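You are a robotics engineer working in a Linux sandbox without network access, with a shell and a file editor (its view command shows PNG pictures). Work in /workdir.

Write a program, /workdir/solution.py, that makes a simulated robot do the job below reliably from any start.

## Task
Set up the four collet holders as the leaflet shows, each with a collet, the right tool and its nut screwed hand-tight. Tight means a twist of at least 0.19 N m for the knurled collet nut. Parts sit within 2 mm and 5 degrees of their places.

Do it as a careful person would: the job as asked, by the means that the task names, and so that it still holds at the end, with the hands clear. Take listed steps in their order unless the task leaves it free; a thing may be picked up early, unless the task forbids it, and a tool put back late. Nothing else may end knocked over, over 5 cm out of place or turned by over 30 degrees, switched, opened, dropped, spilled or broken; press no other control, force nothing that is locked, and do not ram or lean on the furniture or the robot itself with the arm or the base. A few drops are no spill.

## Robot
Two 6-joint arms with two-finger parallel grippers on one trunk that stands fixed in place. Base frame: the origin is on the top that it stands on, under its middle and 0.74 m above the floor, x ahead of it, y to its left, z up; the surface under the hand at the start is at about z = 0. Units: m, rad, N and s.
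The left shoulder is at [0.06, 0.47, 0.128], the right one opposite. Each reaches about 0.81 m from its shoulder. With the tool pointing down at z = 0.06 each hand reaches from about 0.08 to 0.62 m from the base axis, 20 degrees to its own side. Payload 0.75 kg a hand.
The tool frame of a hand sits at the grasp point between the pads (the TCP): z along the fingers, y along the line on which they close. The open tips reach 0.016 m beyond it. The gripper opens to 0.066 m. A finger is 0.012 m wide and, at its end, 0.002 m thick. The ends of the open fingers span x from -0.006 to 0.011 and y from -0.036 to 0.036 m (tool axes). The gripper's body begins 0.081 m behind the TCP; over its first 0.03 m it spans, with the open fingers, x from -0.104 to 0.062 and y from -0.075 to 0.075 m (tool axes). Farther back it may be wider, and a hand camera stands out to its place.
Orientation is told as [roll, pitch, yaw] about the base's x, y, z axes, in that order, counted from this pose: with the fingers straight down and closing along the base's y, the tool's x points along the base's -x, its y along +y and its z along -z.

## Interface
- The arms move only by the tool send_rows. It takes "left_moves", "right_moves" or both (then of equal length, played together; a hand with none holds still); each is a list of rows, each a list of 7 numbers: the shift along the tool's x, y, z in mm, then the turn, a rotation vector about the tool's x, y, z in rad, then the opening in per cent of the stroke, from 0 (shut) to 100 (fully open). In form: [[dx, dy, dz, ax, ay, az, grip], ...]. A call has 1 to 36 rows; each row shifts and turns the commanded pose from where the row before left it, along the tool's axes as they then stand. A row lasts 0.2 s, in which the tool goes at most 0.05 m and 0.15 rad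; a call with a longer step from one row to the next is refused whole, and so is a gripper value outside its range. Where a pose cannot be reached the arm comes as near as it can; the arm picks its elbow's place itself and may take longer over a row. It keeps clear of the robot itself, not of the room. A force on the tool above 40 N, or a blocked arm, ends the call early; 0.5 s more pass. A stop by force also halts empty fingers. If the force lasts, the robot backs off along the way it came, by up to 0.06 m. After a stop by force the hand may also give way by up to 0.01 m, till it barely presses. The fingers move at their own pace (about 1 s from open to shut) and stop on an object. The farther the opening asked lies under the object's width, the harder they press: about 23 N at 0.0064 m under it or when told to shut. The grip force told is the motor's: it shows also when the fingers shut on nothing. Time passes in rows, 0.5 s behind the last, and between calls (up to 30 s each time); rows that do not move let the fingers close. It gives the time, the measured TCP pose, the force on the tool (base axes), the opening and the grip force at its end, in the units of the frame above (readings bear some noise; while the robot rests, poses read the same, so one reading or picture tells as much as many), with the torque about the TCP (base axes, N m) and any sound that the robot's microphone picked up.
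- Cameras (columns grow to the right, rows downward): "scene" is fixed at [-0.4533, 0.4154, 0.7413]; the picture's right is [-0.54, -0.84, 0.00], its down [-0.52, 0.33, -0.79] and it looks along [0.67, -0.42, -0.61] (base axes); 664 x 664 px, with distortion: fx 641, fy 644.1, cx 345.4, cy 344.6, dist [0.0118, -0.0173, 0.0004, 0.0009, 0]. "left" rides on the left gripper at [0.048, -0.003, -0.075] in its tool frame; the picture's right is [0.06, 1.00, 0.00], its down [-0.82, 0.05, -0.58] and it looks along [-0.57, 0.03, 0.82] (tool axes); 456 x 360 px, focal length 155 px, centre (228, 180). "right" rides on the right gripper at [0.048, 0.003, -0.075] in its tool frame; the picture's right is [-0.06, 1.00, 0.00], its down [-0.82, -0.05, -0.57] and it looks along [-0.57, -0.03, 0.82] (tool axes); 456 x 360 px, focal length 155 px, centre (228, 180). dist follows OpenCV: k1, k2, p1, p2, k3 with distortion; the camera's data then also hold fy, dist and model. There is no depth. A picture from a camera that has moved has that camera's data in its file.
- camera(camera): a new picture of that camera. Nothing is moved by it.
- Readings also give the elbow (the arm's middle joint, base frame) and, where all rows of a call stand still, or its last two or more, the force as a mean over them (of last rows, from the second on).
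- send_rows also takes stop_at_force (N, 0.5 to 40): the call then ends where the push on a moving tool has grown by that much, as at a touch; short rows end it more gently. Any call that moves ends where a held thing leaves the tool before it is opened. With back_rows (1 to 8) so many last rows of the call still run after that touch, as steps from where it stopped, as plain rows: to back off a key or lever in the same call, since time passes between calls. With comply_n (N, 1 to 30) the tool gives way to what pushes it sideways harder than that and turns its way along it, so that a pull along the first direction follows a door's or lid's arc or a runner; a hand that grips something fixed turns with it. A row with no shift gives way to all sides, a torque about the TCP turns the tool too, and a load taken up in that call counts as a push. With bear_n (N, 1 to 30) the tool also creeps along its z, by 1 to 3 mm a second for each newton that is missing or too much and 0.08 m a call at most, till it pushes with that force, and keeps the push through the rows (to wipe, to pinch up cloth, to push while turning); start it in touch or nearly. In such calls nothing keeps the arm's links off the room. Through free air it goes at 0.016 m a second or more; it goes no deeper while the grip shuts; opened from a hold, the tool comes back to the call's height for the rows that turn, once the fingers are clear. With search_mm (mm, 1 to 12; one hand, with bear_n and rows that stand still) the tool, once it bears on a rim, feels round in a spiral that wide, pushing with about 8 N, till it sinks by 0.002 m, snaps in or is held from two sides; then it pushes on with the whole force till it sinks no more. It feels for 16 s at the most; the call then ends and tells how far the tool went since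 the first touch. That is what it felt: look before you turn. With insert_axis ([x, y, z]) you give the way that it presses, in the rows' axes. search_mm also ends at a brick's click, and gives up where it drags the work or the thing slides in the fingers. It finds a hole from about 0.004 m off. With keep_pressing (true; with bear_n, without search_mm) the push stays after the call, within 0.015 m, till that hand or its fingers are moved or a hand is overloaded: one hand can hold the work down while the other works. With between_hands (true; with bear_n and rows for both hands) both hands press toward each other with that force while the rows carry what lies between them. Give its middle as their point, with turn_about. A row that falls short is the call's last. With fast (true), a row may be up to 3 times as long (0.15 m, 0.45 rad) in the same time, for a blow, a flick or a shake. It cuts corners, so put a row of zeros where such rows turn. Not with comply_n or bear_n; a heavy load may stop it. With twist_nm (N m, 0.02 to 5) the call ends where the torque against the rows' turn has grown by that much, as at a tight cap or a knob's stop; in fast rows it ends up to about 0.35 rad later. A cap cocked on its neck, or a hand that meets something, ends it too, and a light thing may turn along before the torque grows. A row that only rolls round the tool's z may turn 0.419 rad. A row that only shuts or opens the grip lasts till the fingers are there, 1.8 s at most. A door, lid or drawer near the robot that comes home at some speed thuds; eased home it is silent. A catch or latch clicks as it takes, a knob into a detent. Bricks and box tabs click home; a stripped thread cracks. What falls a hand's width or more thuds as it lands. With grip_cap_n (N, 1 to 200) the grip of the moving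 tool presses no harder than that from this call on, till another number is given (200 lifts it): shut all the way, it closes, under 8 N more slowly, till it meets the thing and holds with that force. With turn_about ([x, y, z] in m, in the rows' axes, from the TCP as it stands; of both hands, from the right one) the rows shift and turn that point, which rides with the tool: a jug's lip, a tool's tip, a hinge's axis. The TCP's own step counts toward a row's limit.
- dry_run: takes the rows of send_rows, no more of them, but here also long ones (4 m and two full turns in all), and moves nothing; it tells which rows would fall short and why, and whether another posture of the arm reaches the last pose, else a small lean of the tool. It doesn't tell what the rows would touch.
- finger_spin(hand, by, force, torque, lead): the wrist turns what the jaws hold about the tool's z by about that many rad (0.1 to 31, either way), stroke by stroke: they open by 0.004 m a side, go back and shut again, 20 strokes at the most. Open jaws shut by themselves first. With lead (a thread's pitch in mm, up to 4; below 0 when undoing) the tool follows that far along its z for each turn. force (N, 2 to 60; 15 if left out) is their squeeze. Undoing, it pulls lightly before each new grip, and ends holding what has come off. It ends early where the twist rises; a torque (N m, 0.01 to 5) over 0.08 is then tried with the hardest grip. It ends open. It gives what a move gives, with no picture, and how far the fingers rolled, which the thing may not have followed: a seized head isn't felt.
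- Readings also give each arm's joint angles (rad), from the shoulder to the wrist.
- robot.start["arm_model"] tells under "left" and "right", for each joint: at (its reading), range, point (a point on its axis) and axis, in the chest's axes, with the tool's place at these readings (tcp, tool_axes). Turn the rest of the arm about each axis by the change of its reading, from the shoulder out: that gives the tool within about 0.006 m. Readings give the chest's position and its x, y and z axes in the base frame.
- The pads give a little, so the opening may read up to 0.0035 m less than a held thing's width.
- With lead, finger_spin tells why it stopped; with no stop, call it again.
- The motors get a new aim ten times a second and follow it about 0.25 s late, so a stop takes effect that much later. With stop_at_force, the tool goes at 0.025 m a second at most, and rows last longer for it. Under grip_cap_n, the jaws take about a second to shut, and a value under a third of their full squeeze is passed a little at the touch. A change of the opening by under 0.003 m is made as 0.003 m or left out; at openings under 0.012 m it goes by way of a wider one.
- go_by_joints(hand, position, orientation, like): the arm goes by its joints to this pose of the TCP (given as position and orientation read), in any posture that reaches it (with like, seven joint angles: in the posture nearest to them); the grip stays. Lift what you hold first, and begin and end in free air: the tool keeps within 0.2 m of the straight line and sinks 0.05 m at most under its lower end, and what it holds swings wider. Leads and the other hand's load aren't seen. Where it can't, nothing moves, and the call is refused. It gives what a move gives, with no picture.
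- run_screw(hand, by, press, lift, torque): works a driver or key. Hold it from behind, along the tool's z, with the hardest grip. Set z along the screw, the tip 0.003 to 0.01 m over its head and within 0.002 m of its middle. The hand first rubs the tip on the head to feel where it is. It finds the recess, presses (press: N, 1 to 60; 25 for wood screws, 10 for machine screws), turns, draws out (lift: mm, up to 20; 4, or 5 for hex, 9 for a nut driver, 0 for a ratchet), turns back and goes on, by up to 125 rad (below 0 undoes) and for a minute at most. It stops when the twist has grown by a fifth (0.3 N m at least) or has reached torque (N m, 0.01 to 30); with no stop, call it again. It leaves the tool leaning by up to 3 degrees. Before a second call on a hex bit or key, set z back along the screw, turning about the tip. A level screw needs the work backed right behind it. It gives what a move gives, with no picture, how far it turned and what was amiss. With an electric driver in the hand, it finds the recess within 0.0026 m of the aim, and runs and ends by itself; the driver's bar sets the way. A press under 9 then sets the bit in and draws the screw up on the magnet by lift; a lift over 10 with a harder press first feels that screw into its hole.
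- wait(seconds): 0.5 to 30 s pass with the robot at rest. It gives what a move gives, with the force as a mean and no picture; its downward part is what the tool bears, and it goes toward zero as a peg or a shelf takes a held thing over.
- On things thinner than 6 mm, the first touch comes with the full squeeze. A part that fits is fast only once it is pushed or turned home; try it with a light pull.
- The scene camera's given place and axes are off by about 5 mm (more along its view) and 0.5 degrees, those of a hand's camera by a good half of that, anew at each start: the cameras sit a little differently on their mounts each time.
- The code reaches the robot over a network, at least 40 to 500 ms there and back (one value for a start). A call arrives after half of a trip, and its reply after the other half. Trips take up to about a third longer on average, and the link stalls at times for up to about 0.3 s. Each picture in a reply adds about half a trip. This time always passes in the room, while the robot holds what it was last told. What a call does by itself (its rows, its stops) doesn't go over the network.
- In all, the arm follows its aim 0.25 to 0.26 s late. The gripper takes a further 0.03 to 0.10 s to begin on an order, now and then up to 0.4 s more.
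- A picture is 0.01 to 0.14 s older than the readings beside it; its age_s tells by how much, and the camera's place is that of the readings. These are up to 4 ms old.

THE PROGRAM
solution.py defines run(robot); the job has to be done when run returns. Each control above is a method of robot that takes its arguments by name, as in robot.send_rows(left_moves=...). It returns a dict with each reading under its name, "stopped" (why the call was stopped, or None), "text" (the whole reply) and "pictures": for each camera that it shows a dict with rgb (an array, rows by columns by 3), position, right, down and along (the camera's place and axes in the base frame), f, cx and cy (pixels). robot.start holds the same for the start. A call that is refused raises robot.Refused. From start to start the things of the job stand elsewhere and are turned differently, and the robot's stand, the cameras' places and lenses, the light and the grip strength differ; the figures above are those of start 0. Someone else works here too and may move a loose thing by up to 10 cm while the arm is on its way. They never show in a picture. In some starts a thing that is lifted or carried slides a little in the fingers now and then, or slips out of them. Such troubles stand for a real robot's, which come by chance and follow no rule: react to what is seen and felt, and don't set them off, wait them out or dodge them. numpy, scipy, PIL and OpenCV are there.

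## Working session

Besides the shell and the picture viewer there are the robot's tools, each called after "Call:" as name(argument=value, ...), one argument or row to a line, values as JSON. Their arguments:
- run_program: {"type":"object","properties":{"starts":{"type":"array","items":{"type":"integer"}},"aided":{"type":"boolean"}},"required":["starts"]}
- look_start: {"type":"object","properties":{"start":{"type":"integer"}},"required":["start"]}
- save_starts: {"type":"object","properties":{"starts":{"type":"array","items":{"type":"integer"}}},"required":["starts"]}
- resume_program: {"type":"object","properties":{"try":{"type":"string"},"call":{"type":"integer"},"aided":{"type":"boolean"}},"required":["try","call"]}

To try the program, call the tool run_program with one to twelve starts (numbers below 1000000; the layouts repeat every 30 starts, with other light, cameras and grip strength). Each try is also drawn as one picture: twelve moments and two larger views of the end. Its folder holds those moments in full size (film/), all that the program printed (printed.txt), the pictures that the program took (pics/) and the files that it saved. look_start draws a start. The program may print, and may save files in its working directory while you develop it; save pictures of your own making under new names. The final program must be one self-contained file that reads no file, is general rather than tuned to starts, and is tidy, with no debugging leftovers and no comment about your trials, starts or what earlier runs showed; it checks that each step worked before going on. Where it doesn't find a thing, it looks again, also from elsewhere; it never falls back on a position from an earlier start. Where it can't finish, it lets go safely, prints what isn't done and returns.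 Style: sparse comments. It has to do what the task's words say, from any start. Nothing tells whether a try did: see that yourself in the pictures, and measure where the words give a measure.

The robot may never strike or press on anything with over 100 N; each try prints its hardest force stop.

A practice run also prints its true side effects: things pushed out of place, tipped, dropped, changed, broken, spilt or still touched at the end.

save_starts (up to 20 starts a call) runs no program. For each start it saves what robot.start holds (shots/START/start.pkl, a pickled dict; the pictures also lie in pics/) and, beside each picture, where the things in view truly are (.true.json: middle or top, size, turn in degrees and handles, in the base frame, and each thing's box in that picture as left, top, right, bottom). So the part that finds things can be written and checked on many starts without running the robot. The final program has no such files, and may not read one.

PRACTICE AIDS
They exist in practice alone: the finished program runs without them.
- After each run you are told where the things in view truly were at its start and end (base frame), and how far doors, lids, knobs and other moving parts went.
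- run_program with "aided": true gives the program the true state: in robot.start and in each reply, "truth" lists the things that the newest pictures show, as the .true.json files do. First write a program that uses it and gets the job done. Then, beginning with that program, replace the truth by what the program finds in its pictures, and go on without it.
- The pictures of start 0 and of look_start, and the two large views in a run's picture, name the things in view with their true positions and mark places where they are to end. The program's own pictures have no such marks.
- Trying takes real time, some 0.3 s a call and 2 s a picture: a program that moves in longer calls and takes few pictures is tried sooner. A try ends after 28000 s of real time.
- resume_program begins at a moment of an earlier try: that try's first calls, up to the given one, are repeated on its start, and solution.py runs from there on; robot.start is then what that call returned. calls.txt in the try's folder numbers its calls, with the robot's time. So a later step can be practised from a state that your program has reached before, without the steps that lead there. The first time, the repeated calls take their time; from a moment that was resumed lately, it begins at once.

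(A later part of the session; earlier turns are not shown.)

```bash
cd /workdir && cat dev/p4.py dev/p5.py
```

```text
from p3 import *  #DEV


# ---------------------------------------------------------------- the bench

class Part:
    """A collet, tool or nut; its frame is on the surface under it and points along it when it lies."""

    def __init__(self, kind, frame, posture=UPRIGHT):
        self.kind, self.frame, self.posture = kind, frame, posture

    @property
    def pose(self):
        return resting(self.kind, tilt_of(self.kind, self.posture), self.frame)

    @property
    def in_block(self):
        return self.kind in TOOLS and self.posture == UPRIGHT

    def points(self):
        return self.pose.out(column(self.kind.radius, 0, self.kind.height))

    def is_near(self, place, distance):
        return norm(level(place - self.frame.p)) < distance


def fit_frame(picture, outline, frame, prior):
    """Fits a level thing's place, and its yaw if the prior has a fourth number; gives the frame and the fit."""
    def moved(x):
        return frame.moved(np.r_[x[:3], 0, 0, x[3:].sum()])

    def model(x):
        seen = picture.pose.inverse() @ moved(x)
        return outline(seen.inverse().p), seen

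    fit = Fit(picture, model, prior)
    trace("frame", picture, fit)  #DEV
    return moved(fit.x), fit


def fit_standing(picture, part, prior):
    """A standing collet or nut as a picture shows it, and how well it shows."""
    def fit(posture):
        frame, found = fit_frame(picture, lambda eye: part_outline(part.kind, posture, eye), part.frame, prior)
        return Part(part.kind, frame, posture), found.score * min(1, found.seen / 20)

    found, score = fit(part.posture)
    if part.kind is NUT and picture.sample(picture.light, found.points())[1].all():
        posture = INVERTED if bore_is_wide(picture, found.frame) else UPRIGHT
        if posture != part.posture:
            return fit(posture)
    return found, score


def fit_block(picture, height, frame, spread):
    """A block's frame as a picture shows it, or None."""
    frame, fit = fit_frame(picture, lambda eye: block_outline(height, eye), frame, [spread, spread, 3 * MM, 10 * spread])
    return frame if fit.score * min(1, fit.seen / 40) > 0.4 else None


class Bench:
    """What stands where."""

    def __init__(self, calibration):
        self.calibration = calibration
        self.leaflet, self.blocks, self.parts = None, {}, []
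        self.loads = [[] for _ in range(4)]
        self.lifted, self.mistaken = [], []     # parts once taken up, and those that a close look did not bear out

    def holder(self, index):
        return self.calibration.rack().out(holder_place(index))

    def seat(self, index, kind, rise=0.0):
        return standing(*self.holder(index)[:2], z=kind.seat + rise)

    def rim(self, index):
        """The height of what stands highest on a holder."""
        return max([NOSE_Z] + [kind.seat + kind.height for kind in self.loads[index]])

    def cylinders(self):
        return [[(kind.radius + MM, kind.seat, kind.seat + kind.height) for kind in load] for load in self.loads]

    def missing(self, kind):
        """How many of a kind are neither in a holder nor known to be on the bench."""
        known = [other for load in self.loads for other in load] + [part.kind for part in self.parts]
        return (1 if kind in TOOLS else 4) - known.count(kind)

    def solids(self, skip=None):
        """Points on each thing that a hand has to keep clear of or that hides the bench."""
        rack = self.calibration.rack()
        clouds = [column(0.045, 0, 0.045, 0.01), rack.out(box(*RACK)), rack.out(box(0.02, RACK[1] + 0.015, 0.006))]
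        clouds += [[0.06, y, 0] + column(0.105, 0, 0.012, 0.012) for y in (0.47, -0.47)]
        for index, load in enumerate(self.cylinders()):
            shapes = [(FLANGE_R, RACK[2], FLANGE_Z), (NOSE_R, FLANGE_Z, NOSE_Z), *load]
            clouds += [self.holder(index) + column(*shape) for shape in shapes]
        clouds += [frame.out(box(BLOCK_HALF, BLOCK_HALF, height)) for height, frame in self.blocks.items()]
        clouds += [part.points() for part in self.parts if part is not skip]
        if self.leaflet:
            clouds.append(self.leaflet.out(sheet([-0.008, -LEAFLET_HALF, 0], [0, 2 * LEAFLET_HALF, 0], LEAFLET_TOP, 0.012)))
        return clouds

    def points(self, skip=None):
        return np.vstack(self.solids(skip))

    def bare(self, picture, clouds=()):
        """A copy of a picture without the things that are known, and without some more clouds of points."""
        picture = copy(picture)
        picture.free = picture.free.copy()
        for cloud in [*self.solids(), *clouds]:
            picture.cover(picture.pose.into(cloud))
        picture.free = cv2.erode(picture.free, np.ones((3, 3)))
        return picture

    def on_block(self, height, place):
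        return height in self.blocks and abs(self.blocks[height].into(place)[:2]).max() < BLOCK_HALF

    def is_open(self, place):
        """Whether a loose part can be at a place."""
        behind, along, _ = self.leaflet.into(place) if self.leaflet else (-1, 0, 0)
        return not ((abs(self.calibration.rack().into(place)[:2]) < np.add(RACK[:2], 0.004)).all()
                    or (behind > 0 and abs(along) < LEAFLET_HALF) or self.on_block(TOOL_BLOCK, place)
                    or norm(place[:2]) < 0.05 or norm(abs(place[:2]) - [0.06, 0.47]) < 0.105)

    def free_places(self, arm, count):
        """The roomiest places on an arm's half of the bench."""
        places = lattice([0.27, 0.16 * arm.sign, 0], 0.21, 0.03).reshape(-1, 3)
        room = cKDTree(self.points()[:, :2]).query(places[:, :2])[0]
        rating = np.minimum(room, 0.1) - 0.15 * norm(places - [0.25, 0.2 * arm.sign, 0], axis=1)
        return [places[k] for k in np.argsort(-rating) if room[k] > 0.045 and self.is_open(places[k])][:count]

    def note_parts(self, pictures, doubted=()):
        """Adds the standing collets and nuts that the pictures show, except where some doubted ones were."""
        for kind, z in ((NUT, 0.012), (COLLET, 0.034)):
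            seen = [(steepness, place, picture) for picture in pictures for place, _ in spots(picture, kind, z)
                    for steepness in [unit(picture.pose.p - place)[2]] if steepness > 0.55]
            for _, place, picture in sorted(seen, key=lambda sighting: -sighting[0]):
                if self.is_open(place) and not any(part.is_near(place, 0.6 * part.kind.radius + kind.radius)
                                                   for part in [*self.parts, *doubted]):
                    floor = 0.010 if self.on_block(COLLET_BLOCK, place) else 0.0
                    part, score = fit_standing(picture, Part(kind, standing(*place[:2], z=floor)), [4 * MM, 4 * MM, MM])
                    if score > 0.58:
                        self.parts.append(part)
                        say("noted", self, part)  #DEV

    def note_blocks(self, pictures):
        """Finds the blocks; the one with the tools lies to the right of the rack."""
        for frame in guess_blocks(pictures):
            height = TOOL_BLOCK if self.calibration.rack().into(frame.p)[1] < 0 else COLLET_BLOCK
            picture = max(pictures, key=lambda view: unit(view.pose.p - frame.p)[2] * view.sample(view.light, frame.p[None])[1][0])
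            self.blocks[height] = fit_block(picture, height, frame, 5 * MM) or frame
            log("block", height, frame.p * 1000, bearing(frame.R[:, 0]) / DEG, self.blocks[height].p * 1000)  #DEV

    def note_tools(self, pictures):
        """Tells the tools in the block apart by their colours."""
        holes = self.blocks[TOOL_BLOCK].out(BLOCK_HOLES) + 0.007 * UP
        colours = [tip_colour(pictures, hole) for hole in holes]
        if any(colour is None for colour in colours):
            return
        waiting = [kind for kind in TOOLS if self.missing(kind)]
        gaps = [{None: min(colour_gap(colour, BLOCK_COLOUR), colour_gap(colour, BENCH_COLOUR)),
                 **{kind: colour_gap(colour, kind.colour) for kind in waiting}} for colour in colours]

        def cost(order):
            absent = set(waiting) - set(order) - {part.kind for part in self.lifted}
            return sum(gap[kind] for gap, kind in zip(gaps, order)) + 2 * len(absent)

        order = min(permutations(waiting + [None] * 4, 4), key=cost)
        log("TOOLS", [kind and kind.name[:4] for kind in order], "%.2f next %.2f" % tuple(sorted(map(cost, set(permutations(waiting + [None] * 4, 4))))[:2] + [0])[:2] if 0 else np.array(sorted(map(cost, set(permutations(waiting + [None] * 4, 4))))[:2]))  #DEV
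        self.parts += [Part(kind, Pose(hole, np.eye(3))) for hole, kind in zip(holes, order) if kind]
        [say("noted", self, part) for part in self.parts if part.in_block]  #DEV

    def note_lying(self, picture, kind, place):
        """Adds and gives the part that a close picture shows lying near a place, if it does."""
        score, frame = guess_lying([self.bare(picture)], kind, place, 0.07, MM)
        log("LYING", kind.name, "score %.2f" % score, frame.p * 1000, bearing(frame.R[:, 0]) / DEG)  #DEV
        if score < 0.5 or not self.is_open(frame.p):
            return None
        if kind in TOOLS and not tip_ahead(picture, kind, frame.shifted(kind.radius * UP)):
            frame = frame @ standing(0, 0, np.pi)
        self.parts.append(Part(kind, frame, LYING))
        say("noted", self, self.parts[-1])  #DEV
        return self.parts[-1]

    def locate(self, picture, part, spread):
        """Corrects a standing part's place from a close picture; tells whether it is there."""
        if part.in_block:
            old = self.blocks[TOOL_BLOCK]
            new = fit_block(picture, TOOL_BLOCK, old, spread)
            if new:
                self.blocks[TOOL_BLOCK] = new
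                for other in self.parts:
                    if other.in_block:
                        other.frame = Pose(new.out(old.into(other.frame.p)), other.frame.R)
            return new is not None
        found, score = fit_standing(picture, part, [spread, spread, min(spread, 3 * MM)])
        if score > 0.48:
            part.frame, part.posture = found.frame, found.posture
        return score > 0.48

    def seated_height(self, picture, index, kind, least=0.4):
        """How far a collet or nut stands above its seat in a holder, or None where none shows."""
        frame, fit = fit_frame(picture, lambda eye: part_outline(kind, UPRIGHT, eye), self.seat(index, kind), [MM, MM, 4 * MM])
        log("SEATFIT", kind.name, fit.x * 1000, "%.2f" % fit.score)  #DEV
        return frame.p[2] - kind.seat if fit.score > least else None

    def shows_seated(self, picture, index, kind, least=0.4):
        """Whether a collet is home in a holder, or a nut sits on its thread."""
        height = self.seated_height(picture, index, kind, least)
        return height is not None and -3 * MM < height < (8 if kind is NUT else 3) * MM
from p4 import *  #DEV


# ---------------------------------------------------------------- planning

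SPINS = np.arange(24) * 15 * DEG
MARGINS = (0.012, 0.005)

# held: the part's pose in the hand; take, put: the hand's poses; stop: where the part is set down on the way, if at all.
Plan = namedtuple("Plan", "arm part held take put stop")


def hold_on(kind, lean, at=None):
    """A part's pose in a hand that leans against its axis and holds it at some height above its foot."""
    R = attitude(0, lean)
    pad = PAD * [0.5, 1, 1] if kind is NUT else PAD
    return Pose((at or kind.hold) * UP - R @ pad, R).inverse()


def hand_for(like, held, pose):
    """The hand's pose nearest to a given one that has the held part at a pose."""
    R = turn(cross(like.R @ held.R[:, 2], pose.R[:, 2])) @ like.R
    return Pose(pose.p - R @ held.p, R)


def opening_for(kind):
    return 2 * kind.radius + (0.016 if kind is NUT else 0.02)


def spun(pose, spins=SPINS):
    return [pose @ standing(0, 0, spin) for spin in spins]


def headway(part, hand):
    """How far a hand has to rise from its grip for the fingertips to clear the part."""
    return part.points()[:, 2].max() + 0.007 + TIP - hand.p[2]


def hand_gap(hand, opening, points):
    """Room between the hand and some points or the bench; the fingers' share counts double."""
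    def gap(*spans):
        return np.sqrt(sum(np.maximum(np.maximum(low - v, v - high), 0) ** 2 for v, low, high in spans).min(initial=1))

    x, y, z = hand.into(points).T
    y, depth = abs(y), np.clip(TIP - z, 0, 0.097)
    fingers = gap((x, -MM - 0.16 * depth, 7 * MM + 0.3 * depth), (z, -0.081, TIP),
                  (y, opening / 2, opening / 2 + np.minimum(3 * MM + 0.55 * depth, 0.042)))
    body = gap((x, -0.104, 0.062), (y, 0, 0.075), (z, -0.22, -0.081))
    camera = gap((x, 0.03, 0.066), (y, 0, 0.025), (z, -0.1, -0.07))
    bench = hand.out(np.array(list(product((-0.104, 0.066), (-0.075, 0.075), [-0.075]))))[:, 2].min()
    return min(2 * fingers, body, camera, bench)


def travel_gap(hand, opening, load, points):
    """Room for a hand on its way; load is the kind that it holds and its pose in the hand, or None."""
    points = points[norm(points - hand.p, axis=1) < 0.28]
    gap = min(hand_gap(hand, opening, points), 2 * (hand.p[2] - TIP))
    if load:
        kind, pose = load[0], hand @ load[1]
        local = pose.into(points)
        sideways = np.maximum(norm(local[:, :2], axis=1) - kind.radius, 0)
        lengthways = local[:, 2] - np.clip(local[:, 2], 0, kind.height)
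        gap = min(gap, np.hypot(2 * sideways, lengthways).min(initial=1), pose.p[2])
    return gap


class Planner:
    """Finds grips and clear ways, and keeps the idle arm out of them."""

    def __init__(self, bench, arms):
        self.bench, self.arms = bench, arms

    def nearest_arms(self, place):
        return sorted(self.arms, key=lambda arm: norm(arm.shoulder - place))

    def route(self, arm, goal, opening, load=None, skip=None, before=()):
        """Poses up, across and down to a goal that keep clear of everything, or None."""
        start, points = before[-1] if before else arm.pose, self.bench.points(skip)
        a, b = arm.polar(start), arm.polar(goal)
        shares = np.linspace(0, 1, int((abs(b - a) / [0.06, 0.03, 1, 0.1, 0.1, 0.1]).max()) + 3)
        tight = []
        for rise, pull in product((0, 0.03, 0.06, 0.1, 0.15), (0, 0.05, 0.12, -0.08)):
            across = []
            for share in shares:
                way = a + (b - a) * share
                way[1] = max(way[1] - pull * np.sin(np.pi * share), min(way[1], 0.24))
                way[2] = max(a[2], b[2]) + rise
                across.append(arm.above(arm.from_polar(*way), 0))
            gap = min(travel_gap(pose, opening, load, points) for pose in across)
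            corners = [start, across[0], *across, across[-1], goal]
            poses = [pose for p, q in zip(corners, corners[1:]) for pose in straight(p, q)]
            if gap > 0.035 and arm.can_follow([*before, *poses]):
                return poses
            if 0.008 < gap <= 0.035:
                tight.append((gap, poses))
        tight.sort(key=lambda option: -option[0])
        return next((poses for _, poses in tight[:8] if arm.can_follow([*before, *poses])), None)

    def make_way(self, arm):
        for other in self.arms:
            if other is not arm:
                self.park(other)

    def park(self, arm):
        goal = Pose([0.30, 0.47 * arm.sign, 0.28], attitude(0))
        if norm(arm.pose.p - goal.p) > 0.05:
            arm.follow(self.route(arm, goal, arm.opening) or straight(arm.pose, goal))

    def travel(self, arm, goal, skip=None):
        self.make_way(arm)
        poses = self.route(arm, goal, arm.opening or arm.width, arm.part and (arm.part.kind, arm.held), skip)
        if poses is None:
            raise Trouble("there is no clear way")
        arm.follow(poses)

    def best_hand(self, arm, poses, held, opening, rise, margin, skip=None, square=False):
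        """The clearest hand pose that has the held part at one of some poses and can be come down to."""
        points, rated = self.bench.points(skip), []
        points = points[norm(points - poses[0].p, axis=1) < 0.33]
        for pose in poses:
            hand = pose @ held.inverse()
            if abs(hand.R[2, 1]) < 0.05 and hand.R[2, 2] < -0.45 and arm.headroom(hand) > rise:
                yaw = abs(arm.polar(hand)[3])
                gap = min(hand_gap(hand.shifted(z * UP), opening, points) for z in (0, 0.015, 0.035, 0.06))
                if gap > margin and yaw < 2.8:
                    along_rack = abs(hand.R[:, 1] @ self.bench.calibration.rack().R[:, 1])
                    rated.append((min(gap, 0.025) - 0.003 * yaw + 0.012 * along_rack * square, hand))
        rated.sort(key=lambda option: -option[0])
        if rated:
            self.make_way(arm)
        return next((hand for _, hand in rated[:10] if arm.can_reach(hand, rise)), None)

    def seat_hand(self, arm, index, kind, held, margin):
        seat = self.bench.seat(index, kind, 4 * MM)
        rise = self.bench.rim(index) + 0.012 - seat.p[2]
        return self.best_hand(arm, spun(seat), held, opening_for(kind), rise, margin, square=True)

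    def take_hand(self, arm, part, held, margin):
        return self.best_hand(arm, spun(part.pose), held, opening_for(part.kind), 0.07, margin, part)

    def connects(self, plan, rise):
        """Whether there are ways to the part and from there to above where it goes."""
        arm, part, held, take, put, _ = plan
        self.make_way(arm)
        there = self.route(arm, arm.above(take, headway(part, take) + 0.035), opening_for(part.kind), None, part)
        return there and self.route(arm, arm.above(put, rise), 2 * part.kind.radius, (part.kind, held), part,
                                    [*there, take, take.shifted(0.045 * UP)])

    def direct(self, parts, index):
        """A plan that brings one of some parts straight to a holder."""
        seats = {}
        for margin, part in product(MARGINS, parts):
            kind = part.kind
            if part.posture == UPRIGHT:
                leans = (0, 10, -10, 20, 30, 38, 45, 52) + (() if kind in TOOLS else (-20, -30))
            else:
                leans = (-46, -52, 54, 60) if kind in TOOLS else ()
            for lean, arm in product(leans, self.nearest_arms(self.bench.holder(index))):
                held = hold_on(kind, lean * DEG)
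                if (arm, lean, margin) not in seats:
                    seats[arm, lean, margin] = self.seat_hand(arm, index, kind, held, margin)
                put = seats[arm, lean, margin]
                plan = Plan(arm, part, held, put and self.take_hand(arm, part, held, margin), put, None)
                if plan.take and self.connects(plan, self.bench.rim(index) + 0.026 - kind.seat):
                    return plan
        return None

    def relay(self, parts):
        """A plan that sets one of some parts down at a roomy place, turned toward upright where that can be."""
        for margin, part in product(MARGINS, [part for part in parts if not part.in_block]):
            kind = part.kind
            posture = LYING if kind in TOOLS else max(UPRIGHT, part.posture - 1)
            tilt = tilt_of(kind, posture) + 10 * DEG * (posture != part.posture)
            halfway = (tilt + tilt_of(kind, part.posture)) / 2
            heights = (0.5, 0.3, 0.7, 0.13, 0.87) if kind in TOOLS else (0.5,)
            for arm, share, lean, side in product(self.nearest_arms(part.frame.p), heights, (4, 9, -15, 20), (-1, 1)):
                held = hold_on(kind, side * halfway + lean * DEG, share * kind.height)
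                take = self.take_hand(arm, part, held, margin)
                for place in self.bench.free_places(arm, 4) if take else ():
                    yaws = SPINS if posture == UPRIGHT else bearing(arm.shoulder - place) + np.arange(-3, 4) * 15 * DEG
                    poses = [pose for yaw in yaws for pose in spun(resting(kind, tilt, standing(*place[:2], yaw)), (0, np.pi))]
                    put = self.best_hand(arm, poses, held, opening_for(kind), 0.06, margin, part)
                    plan = Plan(arm, part, held, take, put, posture)
                    if put and self.connects(plan, 0.06):
                        return plan
        return None

    def plan(self, kind, index):
        """The next move toward having a part of a kind in a holder; the outer holders get the outer parts."""
        waiting = [other for other, load in enumerate(self.bench.loads) if kind not in load]
        side = 1 if index == min(waiting) else -1
        parts = sorted((part for part in self.bench.parts if part.kind is kind), key=lambda part: -side * part.frame.p[1])
        plan = self.direct(parts, index) or self.relay(sorted(parts, key=lambda part: part.posture != LYING))
        if plan is None:
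            raise Trouble(f"no {kind.name} is within reach" if parts else f"no {kind.name} was found")
        log("PLAN", kind.name, index, plan.arm.side, "posture", plan.part.posture, "stop", plan.stop, "lean %.0f" % (np.arctan2(-plan.held.R[0, 2], -plan.held.R[2, 2]) / DEG), "at", plan.part.frame.p * 1000, "take", plan.arm.polar(plan.take)[3:] / DEG, "put", plan.arm.polar(plan.put)[3:] / DEG, "gaps %.0f %.0f" % tuple(1000 * hand_gap(h, opening_for(kind), self.bench.points(plan.part)) for h in (plan.take, plan.put)))  #DEV
        return plan
```

```bash
cd /workdir && cat dev/p6.py dev/p7.py
```

```text
from p5 import *  #DEV


# ---------------------------------------------------------------- looking round

# x, y, z, yaw and lean of the left hand; the right one mirrors them.
RACK_VIEWS = ((0.28, 0.10, 0.3, 0, 0), (0.24, 0.04, 0.3, 0.3, 0), (0.34, 0.06, 0.3, -0.3, 0), (0.28, 0.16, 0.3, -1.5, 0))
BENCH_VIEWS = ((0.30, 0.12, 0.27, 0, 0.4), (0.24, 0.02, 0.25, -1.57, 0), (0.24, 0.18, 0.25, -1.57, 0),
               (0.26, 0.35, 0.25, -1.57, 0))
WIDE_VIEWS = ((0.36, 0.56, 0.3, 0.6, 0.2), (0.46, 0.32, 0.27, -0.4, 0), (0.40, 0.08, 0.27, -0.6, 0),
              (0.05, 0.22, 0.25, -2.2, 0))


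class Scout:
    """Takes the hand cameras round and fills in the bench."""

    def __init__(self, planner):
        self.planner, self.bench, self.arms = planner, planner.bench, planner.arms

    def view(self, arm, x, y, z, yaw=0.0, lean=0.0):
        """A picture from a place, or from as near to it as is safe; None where the hand cannot go there."""
        goal, points = Pose([x, y, z], attitude(yaw, lean)), self.bench.points()
        for _ in range(20):
            if arm.headroom(goal) > 0.01 and hand_gap(goal, STROKE, points) > 0.03:
                return self.picture_from(arm, goal)
            goal = goal.shifted(0.01 * unit(level(arm.shoulder - goal.p)))
        return None

    def picture_from(self, arm, goal):
        arm.opening = STROKE
        try:
            self.planner.travel(arm, goal)
        except Trouble:
            log("no view", goal.p)  #DEV
            return None
        return arm.look()

    def views(self, arm, views):
        for x, y, z, yaw, lean in views:
            picture = self.view(arm, x, y * arm.sign, z, yaw * arm.sign, lean)
            if picture:
                yield picture

    def look_at(self, place):
        """A close picture from straight above a place, or None."""
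        for height, lean, arm in product((0.065, 0.11, 0.16), (-0.25, 0.1), self.planner.nearest_arms(place)):
            held = Pose([0.02, 0, height], attitude(0, lean)).inverse()
            hand = self.planner.best_hand(arm, spun(Pose(place, np.eye(3))), held, STROKE, 0.02, 0.02)
            picture = hand and self.picture_from(arm, hand)
            if picture:
                return picture
        return None

    def calibrate(self, arm):
        """Finds the rack and learns the arm's errors from it."""
        loads = self.bench.cylinders()
        first = next((picture for picture in self.views(arm, RACK_VIEWS) if arm.find_rack(picture, loads)), None)
        if first is None:
            raise Trouble("the rack was not found")
        pictures = [first]
        for x, y, z, yaw in ((0, 0.06, 0.17, -0.6), (0.02, 0.10, 0.17, 0.5), (-0.02, 0.2, 0.24, -1.4)):
            picture = self.view(arm, *self.bench.calibration.rack().out(np.array([x, y * arm.sign, z])), yaw * arm.sign)
            if picture:
                arm.sight_rack(picture, loads)
                pictures.append(picture)
        return pictures

    def survey(self, first=False):
        bench, pictures = self.bench, []
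        for arm in self.arms:
            pictures += self.calibrate(arm) if first else []
            pictures += self.views(arm, BENCH_VIEWS)
        for picture in pictures:
            picture.arm.place(picture)
        bench.leaflet = guess_leaflet(pictures) or bench.leaflet
        log("leaflet", bench.leaflet and (bench.leaflet.p * 1000, bearing(bench.leaflet.R[:, 0]) / DEG), "rack", bench.calibration.x[:3] * 1000)  #DEV
        bench.parts = []
        bench.note_blocks(pictures)
        bench.note_parts(pictures, bench.mistaken)
        self.study_tools()
        if any(bench.missing(kind) > 0 for kind in KINDS):
            for arm in self.arms[::-1]:
                pictures += self.views(arm, WIDE_VIEWS)
            if len(bench.blocks) < 2:
                bench.note_blocks(pictures)
                self.study_tools()
            bench.note_parts(pictures, bench.mistaken)
            for kind in KINDS:
                self.search(kind, pictures)
        log("SURVEY missing", [bench.missing(kind) for kind in KINDS])  #DEV

    def study_tools(self):
        bench, pictures = self.bench, []
        if TOOL_BLOCK in bench.blocks and any(bench.missing(kind) for kind in TOOLS):
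            for yaw in (0.0, 1.0, -0.8, 1.8):
                block = bench.blocks[TOOL_BLOCK]
                picture = self.view(self.planner.nearest_arms(block.p)[0], *level(block.p + 0.03 * heading(yaw), 0.16), yaw)
                frame = picture and fit_block(picture, TOOL_BLOCK, block, 8 * MM)
                if frame:
                    bench.blocks[TOOL_BLOCK] = frame
                    pictures.append(picture)
                if len(pictures) == 2:
                    break
            bench.note_tools(pictures)

    def search(self, kind, pictures):
        """Takes close looks at what may be a fallen part, till none of its kind is missing."""
        bench, tried = self.bench, []
        while bench.missing(kind) > 0 and len(tried) < 5:
            bare = [bench.bare(picture, tried) for picture in pictures]
            score, frame = guess_lying(bare, kind, (0.25, 0), 0.54, 3 * MM)
            log("SEARCH", kind.name, "%.2f" % score, frame.p * 1000)  #DEV
            if score < 0.3:
                break
            tried.append(frame.p + column(0.03, 0, 0.01))
            self.examine(kind, frame.p)

    def examine(self, kind, place):
        """Notes what stands at a place, or the part of a kind that lies there."""
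        picture = self.look_at(place)
        if picture:
            self.bench.note_parts([picture])
            if self.bench.missing(kind) > 0:
                return self.bench.note_lying(picture, kind, place)
        return None
from p6 import *  #DEV


# ---------------------------------------------------------------- the job

FEELING_ROUND = np.array([(0, 0), (-2, 0), (2, 0), (0, 2), (0, -2), (-4, 0), (4, 0), (0, 0)]) * MM
SNUG, TIGHT = 0.22, 0.36        # twists as read, which holds up to 0.13 N m of the wrist's own friction


class Job:
    def __init__(self, robot):
        calibration = Calibration()
        self.bench = Bench(calibration)
        self.arms = [Arm(robot, side, calibration) for side in ("left", "right")]
        self.planner = Planner(self.bench, self.arms)
        self.scout = Scout(self.planner)
        self.tight = []

    def sight(self, arm):
        """Looks at the held part and the rack."""
        picture = arm.look()
        if arm.part:
            arm.check_hold(picture)
            picture.cover((arm.mount.inverse() @ arm.held).out(column(arm.part.kind.radius + 1.5 * MM, 0, arm.part.kind.height)))
            say("hold", self, arm)  #DEV
        arm.sight_rack(picture, self.bench.cylinders())
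        return picture

    def approach(self, plan):
        """Brings the open fingers round the part; False where a close look calls for a new plan."""
        bench, (arm, part, held, take, _, _) = self.bench, plan
        kind, posture, clear = part.kind, part.posture, headway(part, take)

        def grasp(rise=0.0):
            return hand_for(take, held, part.pose).shifted(rise * UP)

        def is_there(spread):
            picture = arm.look()
            there = bench.locate(picture, part, spread)
            say("located %d" % there, self, part)  #DEV
            if not there:
                bench.parts.remove(part)
                bench.mistaken.append(part)
            bench.note_parts([picture])
            if bench.missing(kind) > 0 and not there:
                raise Trouble(f"the {kind.name} is not where it was")
            return there and part.posture == posture and hand_gap(grasp(), arm.opening, bench.points(part)) > 2 * MM

        arm.opening = opening_for(kind)
        self.planner.travel(arm, arm.above(take, clear + 0.035), part)
        if posture == LYING:
            low = grasp().out(PAD)[2]
            arm.settle(grasp(clear), 1.2 * MM)
            z = arm.lower(lambda z: grasp(z - low), low + 3 * MM, low - 6 * MM * (kind in TOOLS))
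            if kind in TOOLS:
                floor = z + ((FINGER - PAD) @ arm.pose.R[2]).min()
                log("FLOOR %.1f" % (floor * 1000))  #DEV
                if floor > 6 * MM:
                    raise Trouble(f"the fingers met something beside the {kind.name}")
                part.frame.p[2] = floor
            return True
        if not is_there(8 * MM):
            return False
        arm.settle(grasp(clear), 2 * MM)
        arm.move(grasp(), 0.01)
        if not bench.locate(arm.look(), part, 3 * MM):
            raise Trouble(f"the {kind.name} is not between the fingers")
        say("located", self, part)  #DEV
        arm.settle(grasp())
        return True

    def pick(self, plan):
        """Grips and lifts the planned part; False where a new plan is needed."""
        arm, part, kind = plan.arm, plan.part, plan.part.kind
        if not self.approach(plan):
            return False
        arm.grip(0)
        if abs(arm.width - 2 * kind.radius + MM) > 5 * MM:
            raise Trouble(f"the {kind.name} was missed")
        if kind is COLLET and part.posture == UPRIGHT and plan.stop is None and arm.width < 0.0224:
            part.posture = INVERTED
            arm.release(opening_for(kind), 0.04)
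            return False
        picture = arm.look()
        if part.posture != LYING:
            self.bench.locate(picture, part, 1.5 * MM)
        self.bench.parts.remove(part)
        self.bench.lifted.append(part)
        arm.take(part, plan.held, picture)
        say("gripped", self, arm)  #DEV
        arm.follow([arm.pose.shifted(z * UP) for z in (0.005, 0.012, 0.02, 0.03, 0.045)])
        arm.check_hold(arm.look())
        say("lifted", self, arm)  #DEV
        return True

    def insert(self, arm, hand, hole, rim, mouth, end):
        """Lowers the held part into hole(), trying round about where it stands on the mouth."""
        aside = np.zeros(3)

        def over(z):
            return hand_for(hand, arm.held, Pose(level(hole(), z) + aside, np.eye(3)))

        self.planner.travel(arm, arm.above(over(rim), 0.03))
        self.sight(arm)
        for x, y in FEELING_ROUND:
            aside = x * cross(UP, hand.R[:, 1]) + y * level(hand.R[:, 1])
            arm.settle(over(rim + 0.007), 1.5 * MM)
            self.sight(arm)
            arm.settle(over(rim + 0.006))
            say("over", self, arm)  #DEV
            z = arm.lower(over, mouth, end)
            if z < (mouth + end) / 2 + MM:
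                kind = arm.part.kind; self.sight(arm); aside = np.zeros(3); e = arm.miss(over(z)); ax = np.array([cross(UP, hand.R[:, 1]), level(hand.R[:, 1])])  #DEV
                log("ERR", kind.name, arm.side, "lean %.0f" % (np.arccos(-hand.R[2, 2]) / DEG), ax @ e[:3] * 1000, "tilt", ax @ e[3:] / DEG, "z %.1f" % (z * 1000))  #DEV
                return
            log("BLOCKED at", z)  #DEV
            arm.move(arm.pose.shifted((rim + 0.007 - z) * UP), 0.005)
        raise Trouble(f"the {arm.part.kind.name} does not go in")

    def seat(self, plan, index):
        """Puts the held part into a holder, lets go and makes sure that it is there."""
        bench, arm, part, kind = self.bench, plan.arm, plan.part, plan.part.kind
        rim = bench.rim(index)
        mouth, end = (NOSE_Z + 0.003, kind.seat + 0.005) if kind is NUT else (rim, kind.seat + 0.002)
        self.insert(arm, plan.put, lambda: bench.holder(index), rim, mouth, end)
        if kind in TOOLS:
            arm.grip(opening_for(kind))
            arm.grip(0)
            arm.check_hold(arm.look())
            log("REGRIP foot %.1f" % (arm.pose.out(arm.point)[2] * 1000))  #DEV
            if arm.pose.out(arm.point)[2] > kind.seat + 0.007:
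                raise Trouble(f"the {kind.name} does not sink home")
        arm.release(opening_for(kind), 0.02)
        bench.loads[index].append(kind)
        if kind not in TOOLS and not bench.shows_seated(self.sight(arm), index, kind):
            bench.loads[index].pop()
            raise Trouble(f"the {kind.name} does not sit in T{index + 1}")
        say("SEATED", self, Part(kind, bench.seat(index, kind)))  #DEV

    def set_down(self, arm, hand, pose):
        """Lowers the held part onto the surface under a pose and lets go."""
        def over(z):
            return hand_for(hand, arm.held, Pose(level(pose.p, z), pose.R))

        self.planner.travel(arm, arm.above(over(pose.p[2]), 0.06))
        arm.settle(over(pose.p[2] + 0.015), 2 * MM)
        arm.lower(over, pose.p[2] + 2 * MM, pose.p[2] - 5 * MM)
        arm.release(opening_for(arm.part.kind), 0.05)

    def relay(self, plan):
        kind, pose = plan.part.kind, plan.put @ plan.held
        self.set_down(plan.arm, plan.put, pose)
        lying = self.scout.examine(kind, level(pose.out(kind.height / 2 * UP)))
        if lying and plan.stop == LYING and lying.frame.R[:, 0] @ pose.R[:, 2] < -0.7:
            lying.frame = lying.frame @ standing(0, 0, np.pi)

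    def let_go(self, plan):
        """Frees the hand after a trouble; a part that it still holds goes back where it came from."""
        arm, part = plan.arm, plan.part
        if arm.holds():
            try:
                if part.in_block:
                    self.insert(arm, plan.take, lambda: part.frame.p, TOOL_BLOCK, TOOL_BLOCK, part.frame.p[2] + 0.002)
                else:
                    self.set_down(arm, plan.take, part.pose)
            except Trouble:
                if arm.holds():
                    here = arm.pose
                    arm.lower(lambda z: here.shifted((z - here.out(arm.point)[2]) * UP), 0, 0)
        arm.release(opening_for(part.kind), 0.05)

    def reach_holder(self, index, kind, opening):
        """Brings the nearer hand upright over a holder; gives the arm and its pose there by the part's height."""
        bench, held = self.bench, hold_on(kind, 0)
        arm = self.planner.nearest_arms(bench.holder(index))[0]

        def around(rise, yaw=None):
            yaw = bearing(-arm.pose.R[:, 0]) if yaw is None else yaw
            return bench.seat(index, kind, rise) @ standing(0, 0, yaw) @ held.inverse()

        arm.opening = opening
        if norm(arm.pose.p - around(0).p) > 0.04 or arm.pose.R[2, 2] > -0.99:
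            self.planner.travel(arm, arm.above(around(0, 0), kind.height - kind.hold + 0.02))
            self.sight(arm)
        return arm, around

    def fell_in(self, kind, index):
        """Whether a part that left the fingers has landed in its holder."""
        if kind in TOOLS:
            arm, around = self.reach_holder(index, kind, opening_for(kind))
            arm.settle(around(0), 1.5 * MM)
            arm.grip(0)
            there = abs(arm.width - 2 * kind.radius) < 4 * MM
            arm.release(opening_for(kind), 0.04)
            return there
        picture = self.scout.look_at(self.bench.seat(index, kind, kind.height).p)
        if picture:
            picture.arm.sight_rack(picture, self.bench.cylinders())
        return bool(picture) and self.bench.shows_seated(picture, index, kind, 0.52)

    def mount(self, kind, index):
        """Gets a part of a kind into a holder; after a trouble it looks round again and starts afresh."""
        bench, troubles = self.bench, 0
        for _ in range(12):
            plan = None
            try:
                plan = self.planner.plan(kind, index)
                if self.pick(plan):
                    if plan.stop is None:
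                        return self.seat(plan, index)
                    self.relay(plan)
            except Trouble as trouble:
                print(f"T{index + 1}: {trouble}")
                log("TROUBLE", kind.name, index, trouble)  #DEV
                troubles += 1 if plan else 2
                if plan:
                    loose = plan.part in bench.lifted and not plan.arm.holds()
                    self.let_go(plan)
                    if loose and plan.stop is None and self.fell_in(kind, index):
                        log("FELL IN")  #DEV
                        return bench.loads[index].append(kind)
                if troubles > 5:
                    break
                self.scout.survey()
        raise Trouble(f"no {kind.name} could be put in")

    def tighten(self, index):
        """Screws a nut down stroke by stroke, then twists it with fresh grips till it is surely tight."""
        opening, turned, peaks, snug = 2 * NUT.radius + 0.01, 0.0, [], False
        arm, around = self.reach_holder(index, NUT, opening)
        arm.settle(around(0.0045), 1.5 * MM)
        try:
            while turned < 40 and len(peaks) < 4 and max(peaks, default=0) < TIGHT:
                if not snug or arm.wrist > 2:
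                    arm.roll(-2.8 - arm.wrist)
                arm.settle(around(max(0, 0.0045 - turned * 0.24 * MM)), 1.2 * MM)
                arm.grip(0)
                if abs(arm.width - 2 * NUT.radius) > 4 * MM:
                    raise Trouble("the nut is not between the fingers")
                if snug:
                    peaks.append(arm.strain(TIGHT))
                    snug = peaks[-1] > SNUG
                    log("PEAK", peaks[-1])  #DEV
                while arm.wrist < 2.5 and not snug:
                    angle = min(np.clip(17.5 - turned, 0.4, 2.0), 2.85 - arm.wrist)
                    arm.roll(angle, 0.3 * MM * angle)
                    turned, snug = turned + angle, arm.twist > SNUG
                log("STROKE turned %.1f" % turned, "twist", arm.twist, "snug", snug)  #DEV
                arm.grip(opening)
        finally:
            arm.release(opening, 0.025)
        log("TIGHT turned %.1f" % turned, "peaks", peaks)  #DEV
        height = self.bench.seated_height(self.sight(arm), index, NUT)
        say("tight", self, Part(NUT, self.bench.seat(index, NUT)))  #DEV
        if max(peaks, default=0) < TIGHT - 0.05:
            raise Trouble("the nut does not get tight")
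        if height is not None and height > 2.5 * MM:
            raise Trouble("the nut is tight but stands too high")
        self.tight.append(index)

    def screw_on(self, index):
        self.mount(NUT, index)
        try:
            self.tighten(index)
        except Trouble as trouble:
            print(f"T{index + 1}: {trouble}")
            log("TROUBLE tighten", index, trouble)  #DEV
            self.tighten(index)

    def work(self):
        self.scout.survey(first=True)
        steps = [(0, index, partial(self.mount, COLLET)) for index in (3, 2, 1, 0)]
        steps += [(1, index, partial(self.mount, TOOLS[index])) for index in (3, 2, 0, 1)]
        steps += [(2, index, self.screw_on) for index in range(4)]
        for stage, index, step in steps:
            if len(self.bench.loads[index]) == stage:
                try:
                    step(index)
                except Trouble as trouble:
                    print(f"T{index + 1}: {trouble}")
                    log("GAVE UP", index, trouble)  #DEV

    def finish(self):
        for arm in self.arms:
            with suppress(Trouble):
                self.planner.park(arm)
        for index, load in enumerate(self.bench.loads):
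            left = [kind.name for kind in (COLLET, TOOLS[index], NUT) if kind not in load]
            if left:
                print(f"Not done: T{index + 1} lacks its {', '.join(left)}.")
            elif index not in self.tight:
                print(f"Not done: the nut of T{index + 1} is not known to be tight.")
        if len(self.tight) == 4:
            print("All four holders are set up.")


def run(robot):
    job = Job(robot)
    try:
        job.work()
    except Trouble as trouble:
        print(f"Stopped: {trouble}")
    job.finish()
```

```bash
cd /workdir && cat dev/lg.sh; cat dev/dbg.py; for r in runs/019_*; do echo "== $r"; grep -E "TROUBLE|GAVE UP|FELL IN|SLID|BLOCKED|stopped" $r/log.txt | cut -c1-150 | head -20; done
```

```text
#!/bin/bash
# lg.sh RUN pattern before after
grep -n -B${3:-0} -A${4:-0} -E "$2" /workdir/runs/$1/log.txt | sed -E 's/send_rows //; s/np.float64//g; s/ +/ /g; s/; the commanded pose is now the measured one//' | cut -c1-${W:-170}
RUN = globals().get('run')
import pickle, json, time as _time
np.set_printoptions(suppress=True, precision=2, linewidth=220)
LOGF = open('log.txt', 'w')
PICS = []; MOVES = []
CTX = {}
def log(*a):
    print(*a, file=LOGF); LOGF.flush()
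def draw(pic, outs, f=2):
    im = cv2.resize(np.clip(pic.colour*[200,160,115],0,255)[...,::-1].astype(np.uint8)*1, None, fx=f, fy=f, interpolation=cv2.INTER_CUBIC)
    for o, fr in outs:
        uv, n = pic.trace(o, fr)
        for (a, b), k in zip(uv, o[:, 6]):
            if k > 0 and abs(a) < 2000 and abs(b) < 2000:
                cv2.circle(im, (int(((a+.5)*f-.5)*16), int(((b+.5)*f-.5)*16)), 12, (0, 0, 255), -1, cv2.LINE_AA, 4)
    return im
def trace(tag, pic, fit):
    log('  fit', tag, 'pic', CTX.get('n'), 'score %.2f seen %d' % (fit.score, fit.seen), 'x', fit.x*1000, 'sd', fit.spread()*1000)
    pic.__dict__.setdefault('outs', []).append(fit.model(fit.x))
    cv2.imwrite('f%03d.jpg' % CTX.get('n', 0), draw(pic, pic.outs)[:480], [cv2.IMWRITE_JPEG_QUALITY, 88])
class Spy:
    def __init__(s, robot):
        s.r = robot; s.start = robot.start; s.Refused = robot.Refused; s.truth = robot.start.get('truth'); s.n = 0; CTX['robot'] = s
    def __getattr__(s, name):
        def call(**kw):
            r = getattr(s.r, name)(**kw); s.n += 1
            if r.get('truth'): s.truth = r['truth']
            if name == 'camera': CTX['n'] = s.n; s.data = r['pictures'][kw['camera']]
            elif name != 'dry_run':
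                side = kw.get('hand') or ('left' if 'left_moves' in kw else 'right')
                opts = {k: v for k, v in kw.items() if 'moves' not in k}
                log('  #%d' % s.n, name, side[0], len(kw.get(side+'_moves', [])), opts or '', 't', r['time_s'], 'p', np.array(r[side+'_position'])*1000, 'F', r[side+'_ft_force'], 'w', r[side+'_gripper_width'], r[side+'_grasp_force'], r['stopped'] or '', 'tw', r[side+'_wrist_torque'][2], {k: v for k, v in r.items() if not k.startswith(('left', 'right', 'chest', 'text', 'pictures', 'truth', 'time_s', 'stopped'))} or '')
            return r
        return call
def truths(name):
    return [t for t in CTX['robot'].truth if name in t['name'] and (name == t['name'] or 'block' not in t['name'])]
def keep(arm, pic, tag='', **kw):
    PICS.append(dict(tag=tag, n=CTX['n'], side=arm.side, rgb=CTX['robot'].data['rgb'], f=pic.f, cx=pic.centre[0]+.5, cy=pic.centre[1]+.5, width=pic.width, pose=(pic.pose.p, pic.pose.R), mount=(arm.mount.p, arm.mount.R), rack=arm.calibration.x[:3].copy(), truth=CTX['robot'].truth, held=arm.part and (arm.part.kind.name, arm.held.p, arm.held.R), **kw))
def dump(): pickle.dump(PICS, open('pics.pkl', 'wb')); pickle.dump(MOVES, open('moves.pkl', 'wb'))
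def say(tag, job, what):
    if not CTX['robot'].truth: return
    kind, pose = (what.part.kind, what.pose @ what.held) if isinstance(what, Arm) else (what.kind, what.pose)
    name = {'collet': 'collet', 'nut': 'knurled collet nut'}.get(kind.name, kind.name.split(' ', 1)[-1])
    T = truths(name); x = getattr(job, 'bench', job).calibration.x; mid = pose.out(kind.height/2*UP)
    off = level([.1855 + .05*round((x[0]-.1855)/.05) - x[0], .05*round(x[1]/.05) - x[1]])
    if not T: return log('TRUTH', tag, name, 'not shown')
    t = min(T, key=lambda t: norm(np.array(t['centre']) - mid))
    log('TRUTH', tag, name, 'centre-mine', (np.array(t['centre']) - off - mid)*1000, 'tilt', t['tilt'], 'mine %.0f' % (np.arccos(pose.R[2, 2].clip(-1, 1))/DEG), 'at', t['centre'])
def run(robot):
    robot = Spy(robot); t0 = _time.process_time()
    try:
        (globals().get('experiment') or RUN)(robot)
    except Exception:
        import traceback; log(traceback.format_exc()); print(traceback.format_exc().splitlines()[-1])
    finally:
        log('END cpu %.0f' % (_time.process_time() - t0)); dump()
== runs/019_start11
SLID brown countersink 2.5
SLID silver spot drill 3.0
TROUBLE nut 2 the nut is not between the fingers
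== runs/019_start16
BLOCKED at 0.0886534574921947
BLOCKED at 0.08932322516576319
SLID brown countersink 2.8
BLOCKED at 0.08540919582945242
BLOCKED at 0.08737715168215388
BLOCKED at 0.08547243410286859
SLID silver spot drill -7.0
TROUBLE silver spot drill 0 the silver spot drill does not sink home
SLID silver spot drill 17.8
BLOCKED at 0.03398281245678615
BLOCKED at 0.034477960540250124
BLOCKED at 0.03347983689883276
BLOCKED at 0.034182263173141395
BLOCKED at 0.0333457537207916
BLOCKED at 0.03475596887787437
BLOCKED at 0.031522109655304636
BLOCKED at 0.03338975585098322
TROUBLE silver spot drill 0 the arm fell short
SLID gold twist drill 3.5
== runs/019_start18
BLOCKED at 0.08772449724432527
BLOCKED at 0.08554125462892176
SLID brown countersink -3.5
== runs/019_start19
BLOCKED at 0.08931581814160486
BLOCKED at 0.0904484376786173
SLID nut 2.7
  #698 send_rows r 5  t 890.8 p [ 17.6 -99.3  64. ] F [-0.2, 1.7, 0.4] w 0.0 25.0 stopped in row 5 (right hand): the held thing left the tool; the com
TROUBLE nut 3 stopped in row 5 (right hand): the held thing left the tool; the commanded pose is now the measured one
== runs/019_start2
BLOCKED at 0.08922114680022988
BLOCKED at 0.08883742144936232
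BLOCKED at 0.08916301432016913
SLID silver spot drill -12.0
SLID silver spot drill -0.2
SLID gold twist drill -3.5
== runs/019_start24
TROUBLE collet 2 the collet is not between the fingers
TROUBLE collet 0 no collet is within reach
TROUBLE collet 0 the collet is not where it was
TROUBLE collet 0 the collet is not where it was
TROUBLE collet 0 no collet is within reach
GAVE UP 0 no collet could be put in
SLID brown countersink -3.3
== runs/019_start28
BLOCKED at 0.08565190995829958
SLID black reamer -3.8
BLOCKED at 0.08916391018130718
BLOCKED at 0.08998065685506738
SLID black reamer -10.5
TROUBLE black reamer 3 the black reamer slipped out
SLID black reamer 9.2
TROUBLE silver spot drill 0 the silver spot drill slipped out
FELL IN
== runs/019_start29
SLID black reamer 2.3
BLOCKED at 0.0877132924404909
BLOCKED at 0.08877801379048414
== runs/019_start3
== runs/019_start5
BLOCKED at 0.08833593344035216
SLID gold twist drill 2.5
TROUBLE nut 0 the nut is not between the fingers
TROUBLE nut 3 the nut is not between the fingers
TROUBLE nut 3 the nut is not between the fingers
TROUBLE nut 3 the nut is not between the fingers
TROUBLE nut 3 the nut is not between the fingers
TROUBLE nut 3 the nut is not between the fingers
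TROUBLE nut 3 the nut is not where it was
GAVE UP 3 no nut could be put in
== runs/019_start6
  #114 send_rows r 30  t 254.9 p [ 572.6 -272.1  174.7] F [11.8, 3.8, 7.4] w 0.0661 0.1 stopped in row 27 (right hand): the force on the tool passed i
  #117 send_rows r 9  t 258.1 p [ 572.9 -262.6  176. ] F [8.5, 2.5, 6.4] w 0.0661 0.0 stopped in row 5 (right hand): the force on the tool passed its 
SLID black reamer 2.8
SLID silver spot drill 3.5
TROUBLE nut 3 no nut was found
  #835 send_rows r 25  t 1394.2 p [ 567.2 -346.5  185.1] F [-14.1, -4.1, -6.2] w 0.0661 0.0 stopped in row 17 (right hand): the force on the tool pass
  #838 send_rows r 17  t 1399.3 p [ 579.6 -264.6  194.7] F [7.0, 1.8, 5.7] w 0.0661 0.1 stopped in row 15 (right hand): the force on the tool passed i
TROUBLE nut 3 no nut was found
TROUBLE nut 3 no nut was found
GAVE UP 3 no nut could be put in
== runs/019_start8
SLID brown countersink -3.0
SLID gold twist drill -3.3
```

```bash
cd /workdir && grep -hE "TIGHT" runs/019_*/log.txt | cut -c1-120 | awk '{print $0}' | head -50; grep -hE "REGRIP" runs/019_*/log.txt | awk '{print $NF}' | sort -n | tr '\n' ' '
```

```text
TIGHT turned 19.9 peaks [0.4]
TIGHT turned 18.7 peaks [0.36]
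TIGHT turned 19.9 peaks [0.36]
TIGHT turned 19.9 peaks [0.36]
TIGHT turned 19.1 peaks [0.41]
TIGHT turned 19.9 peaks [0.38]
TIGHT turned 22.7 peaks [0.39]
TIGHT turned 18.7 peaks [0.45]
TIGHT turned 18.7 peaks [0.38]
TIGHT turned 24.3 peaks [0.37]
TIGHT turned 19.1 peaks [0.47]
TIGHT turned 18.7 peaks [0.36]
TIGHT turned 19.9 peaks [0.36]
TIGHT turned 19.1 peaks [0.42]
TIGHT turned 19.9 peaks [0.31, 0.42]
TIGHT turned 18.7 peaks [0.37]
TIGHT turned 18.7 peaks [0.4]
TIGHT turned 18.7 peaks [0.43]
TIGHT turned 18.7 peaks [0.38]
TIGHT turned 18.7 peaks [0.36]
TIGHT turned 19.1 peaks [0.36]
TIGHT turned 19.9 peaks [0.41]
TIGHT turned 19.9 peaks [0.38]
TIGHT turned 19.1 peaks [0.52]
TIGHT turned 19.1 peaks [0.42]
TIGHT turned 20.3 peaks [0.41]
TIGHT turned 20.3 peaks [0.32, 0.43]
TIGHT turned 19.1 peaks [0.58]
TIGHT turned 18.7 peaks [0.39]
TIGHT turned 19.9 peaks [0.36]
TIGHT turned 19.1 peaks [0.41]
TIGHT turned 19.1 peaks [0.51]
TIGHT turned 19.1 peaks [0.4]
TIGHT turned 18.7 peaks [0.26, 0.37]
TIGHT turned 19.1 peaks [0.47]
TIGHT turned 19.1 peaks [0.37]
TIGHT turned 19.1 peaks [0.52]
TIGHT turned 19.9 peaks [0.37]
TIGHT turned 19.5 peaks [0.37]
TIGHT turned 18.7 peaks [0.39]
TIGHT turned 24.7 peaks [0.36]
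TIGHT turned 18.7 peaks [0.37]
TIGHT turned 24.3 peaks [0.37]
TIGHT turned 25.5 peaks [0.44]
TIGHT turned 19.9 peaks [0.46]
42.4 45.0 45.6 45.6 46.0 46.3 46.3 46.3 46.4 46.4 46.5 46.6 46.6 46.6 47.0 47.0 47.1 47.1 47.2 47.3 47.4 47.5 47.6 47.7 47.7 47.9 48.0 48.0 48.0 48.1 48.2 48.2 48.3 48.5 48.6 48.7 48.7 48.8 48.8 48.8 48.8 48.8 49.0 49.2 50.3 51.2 74.2 
```

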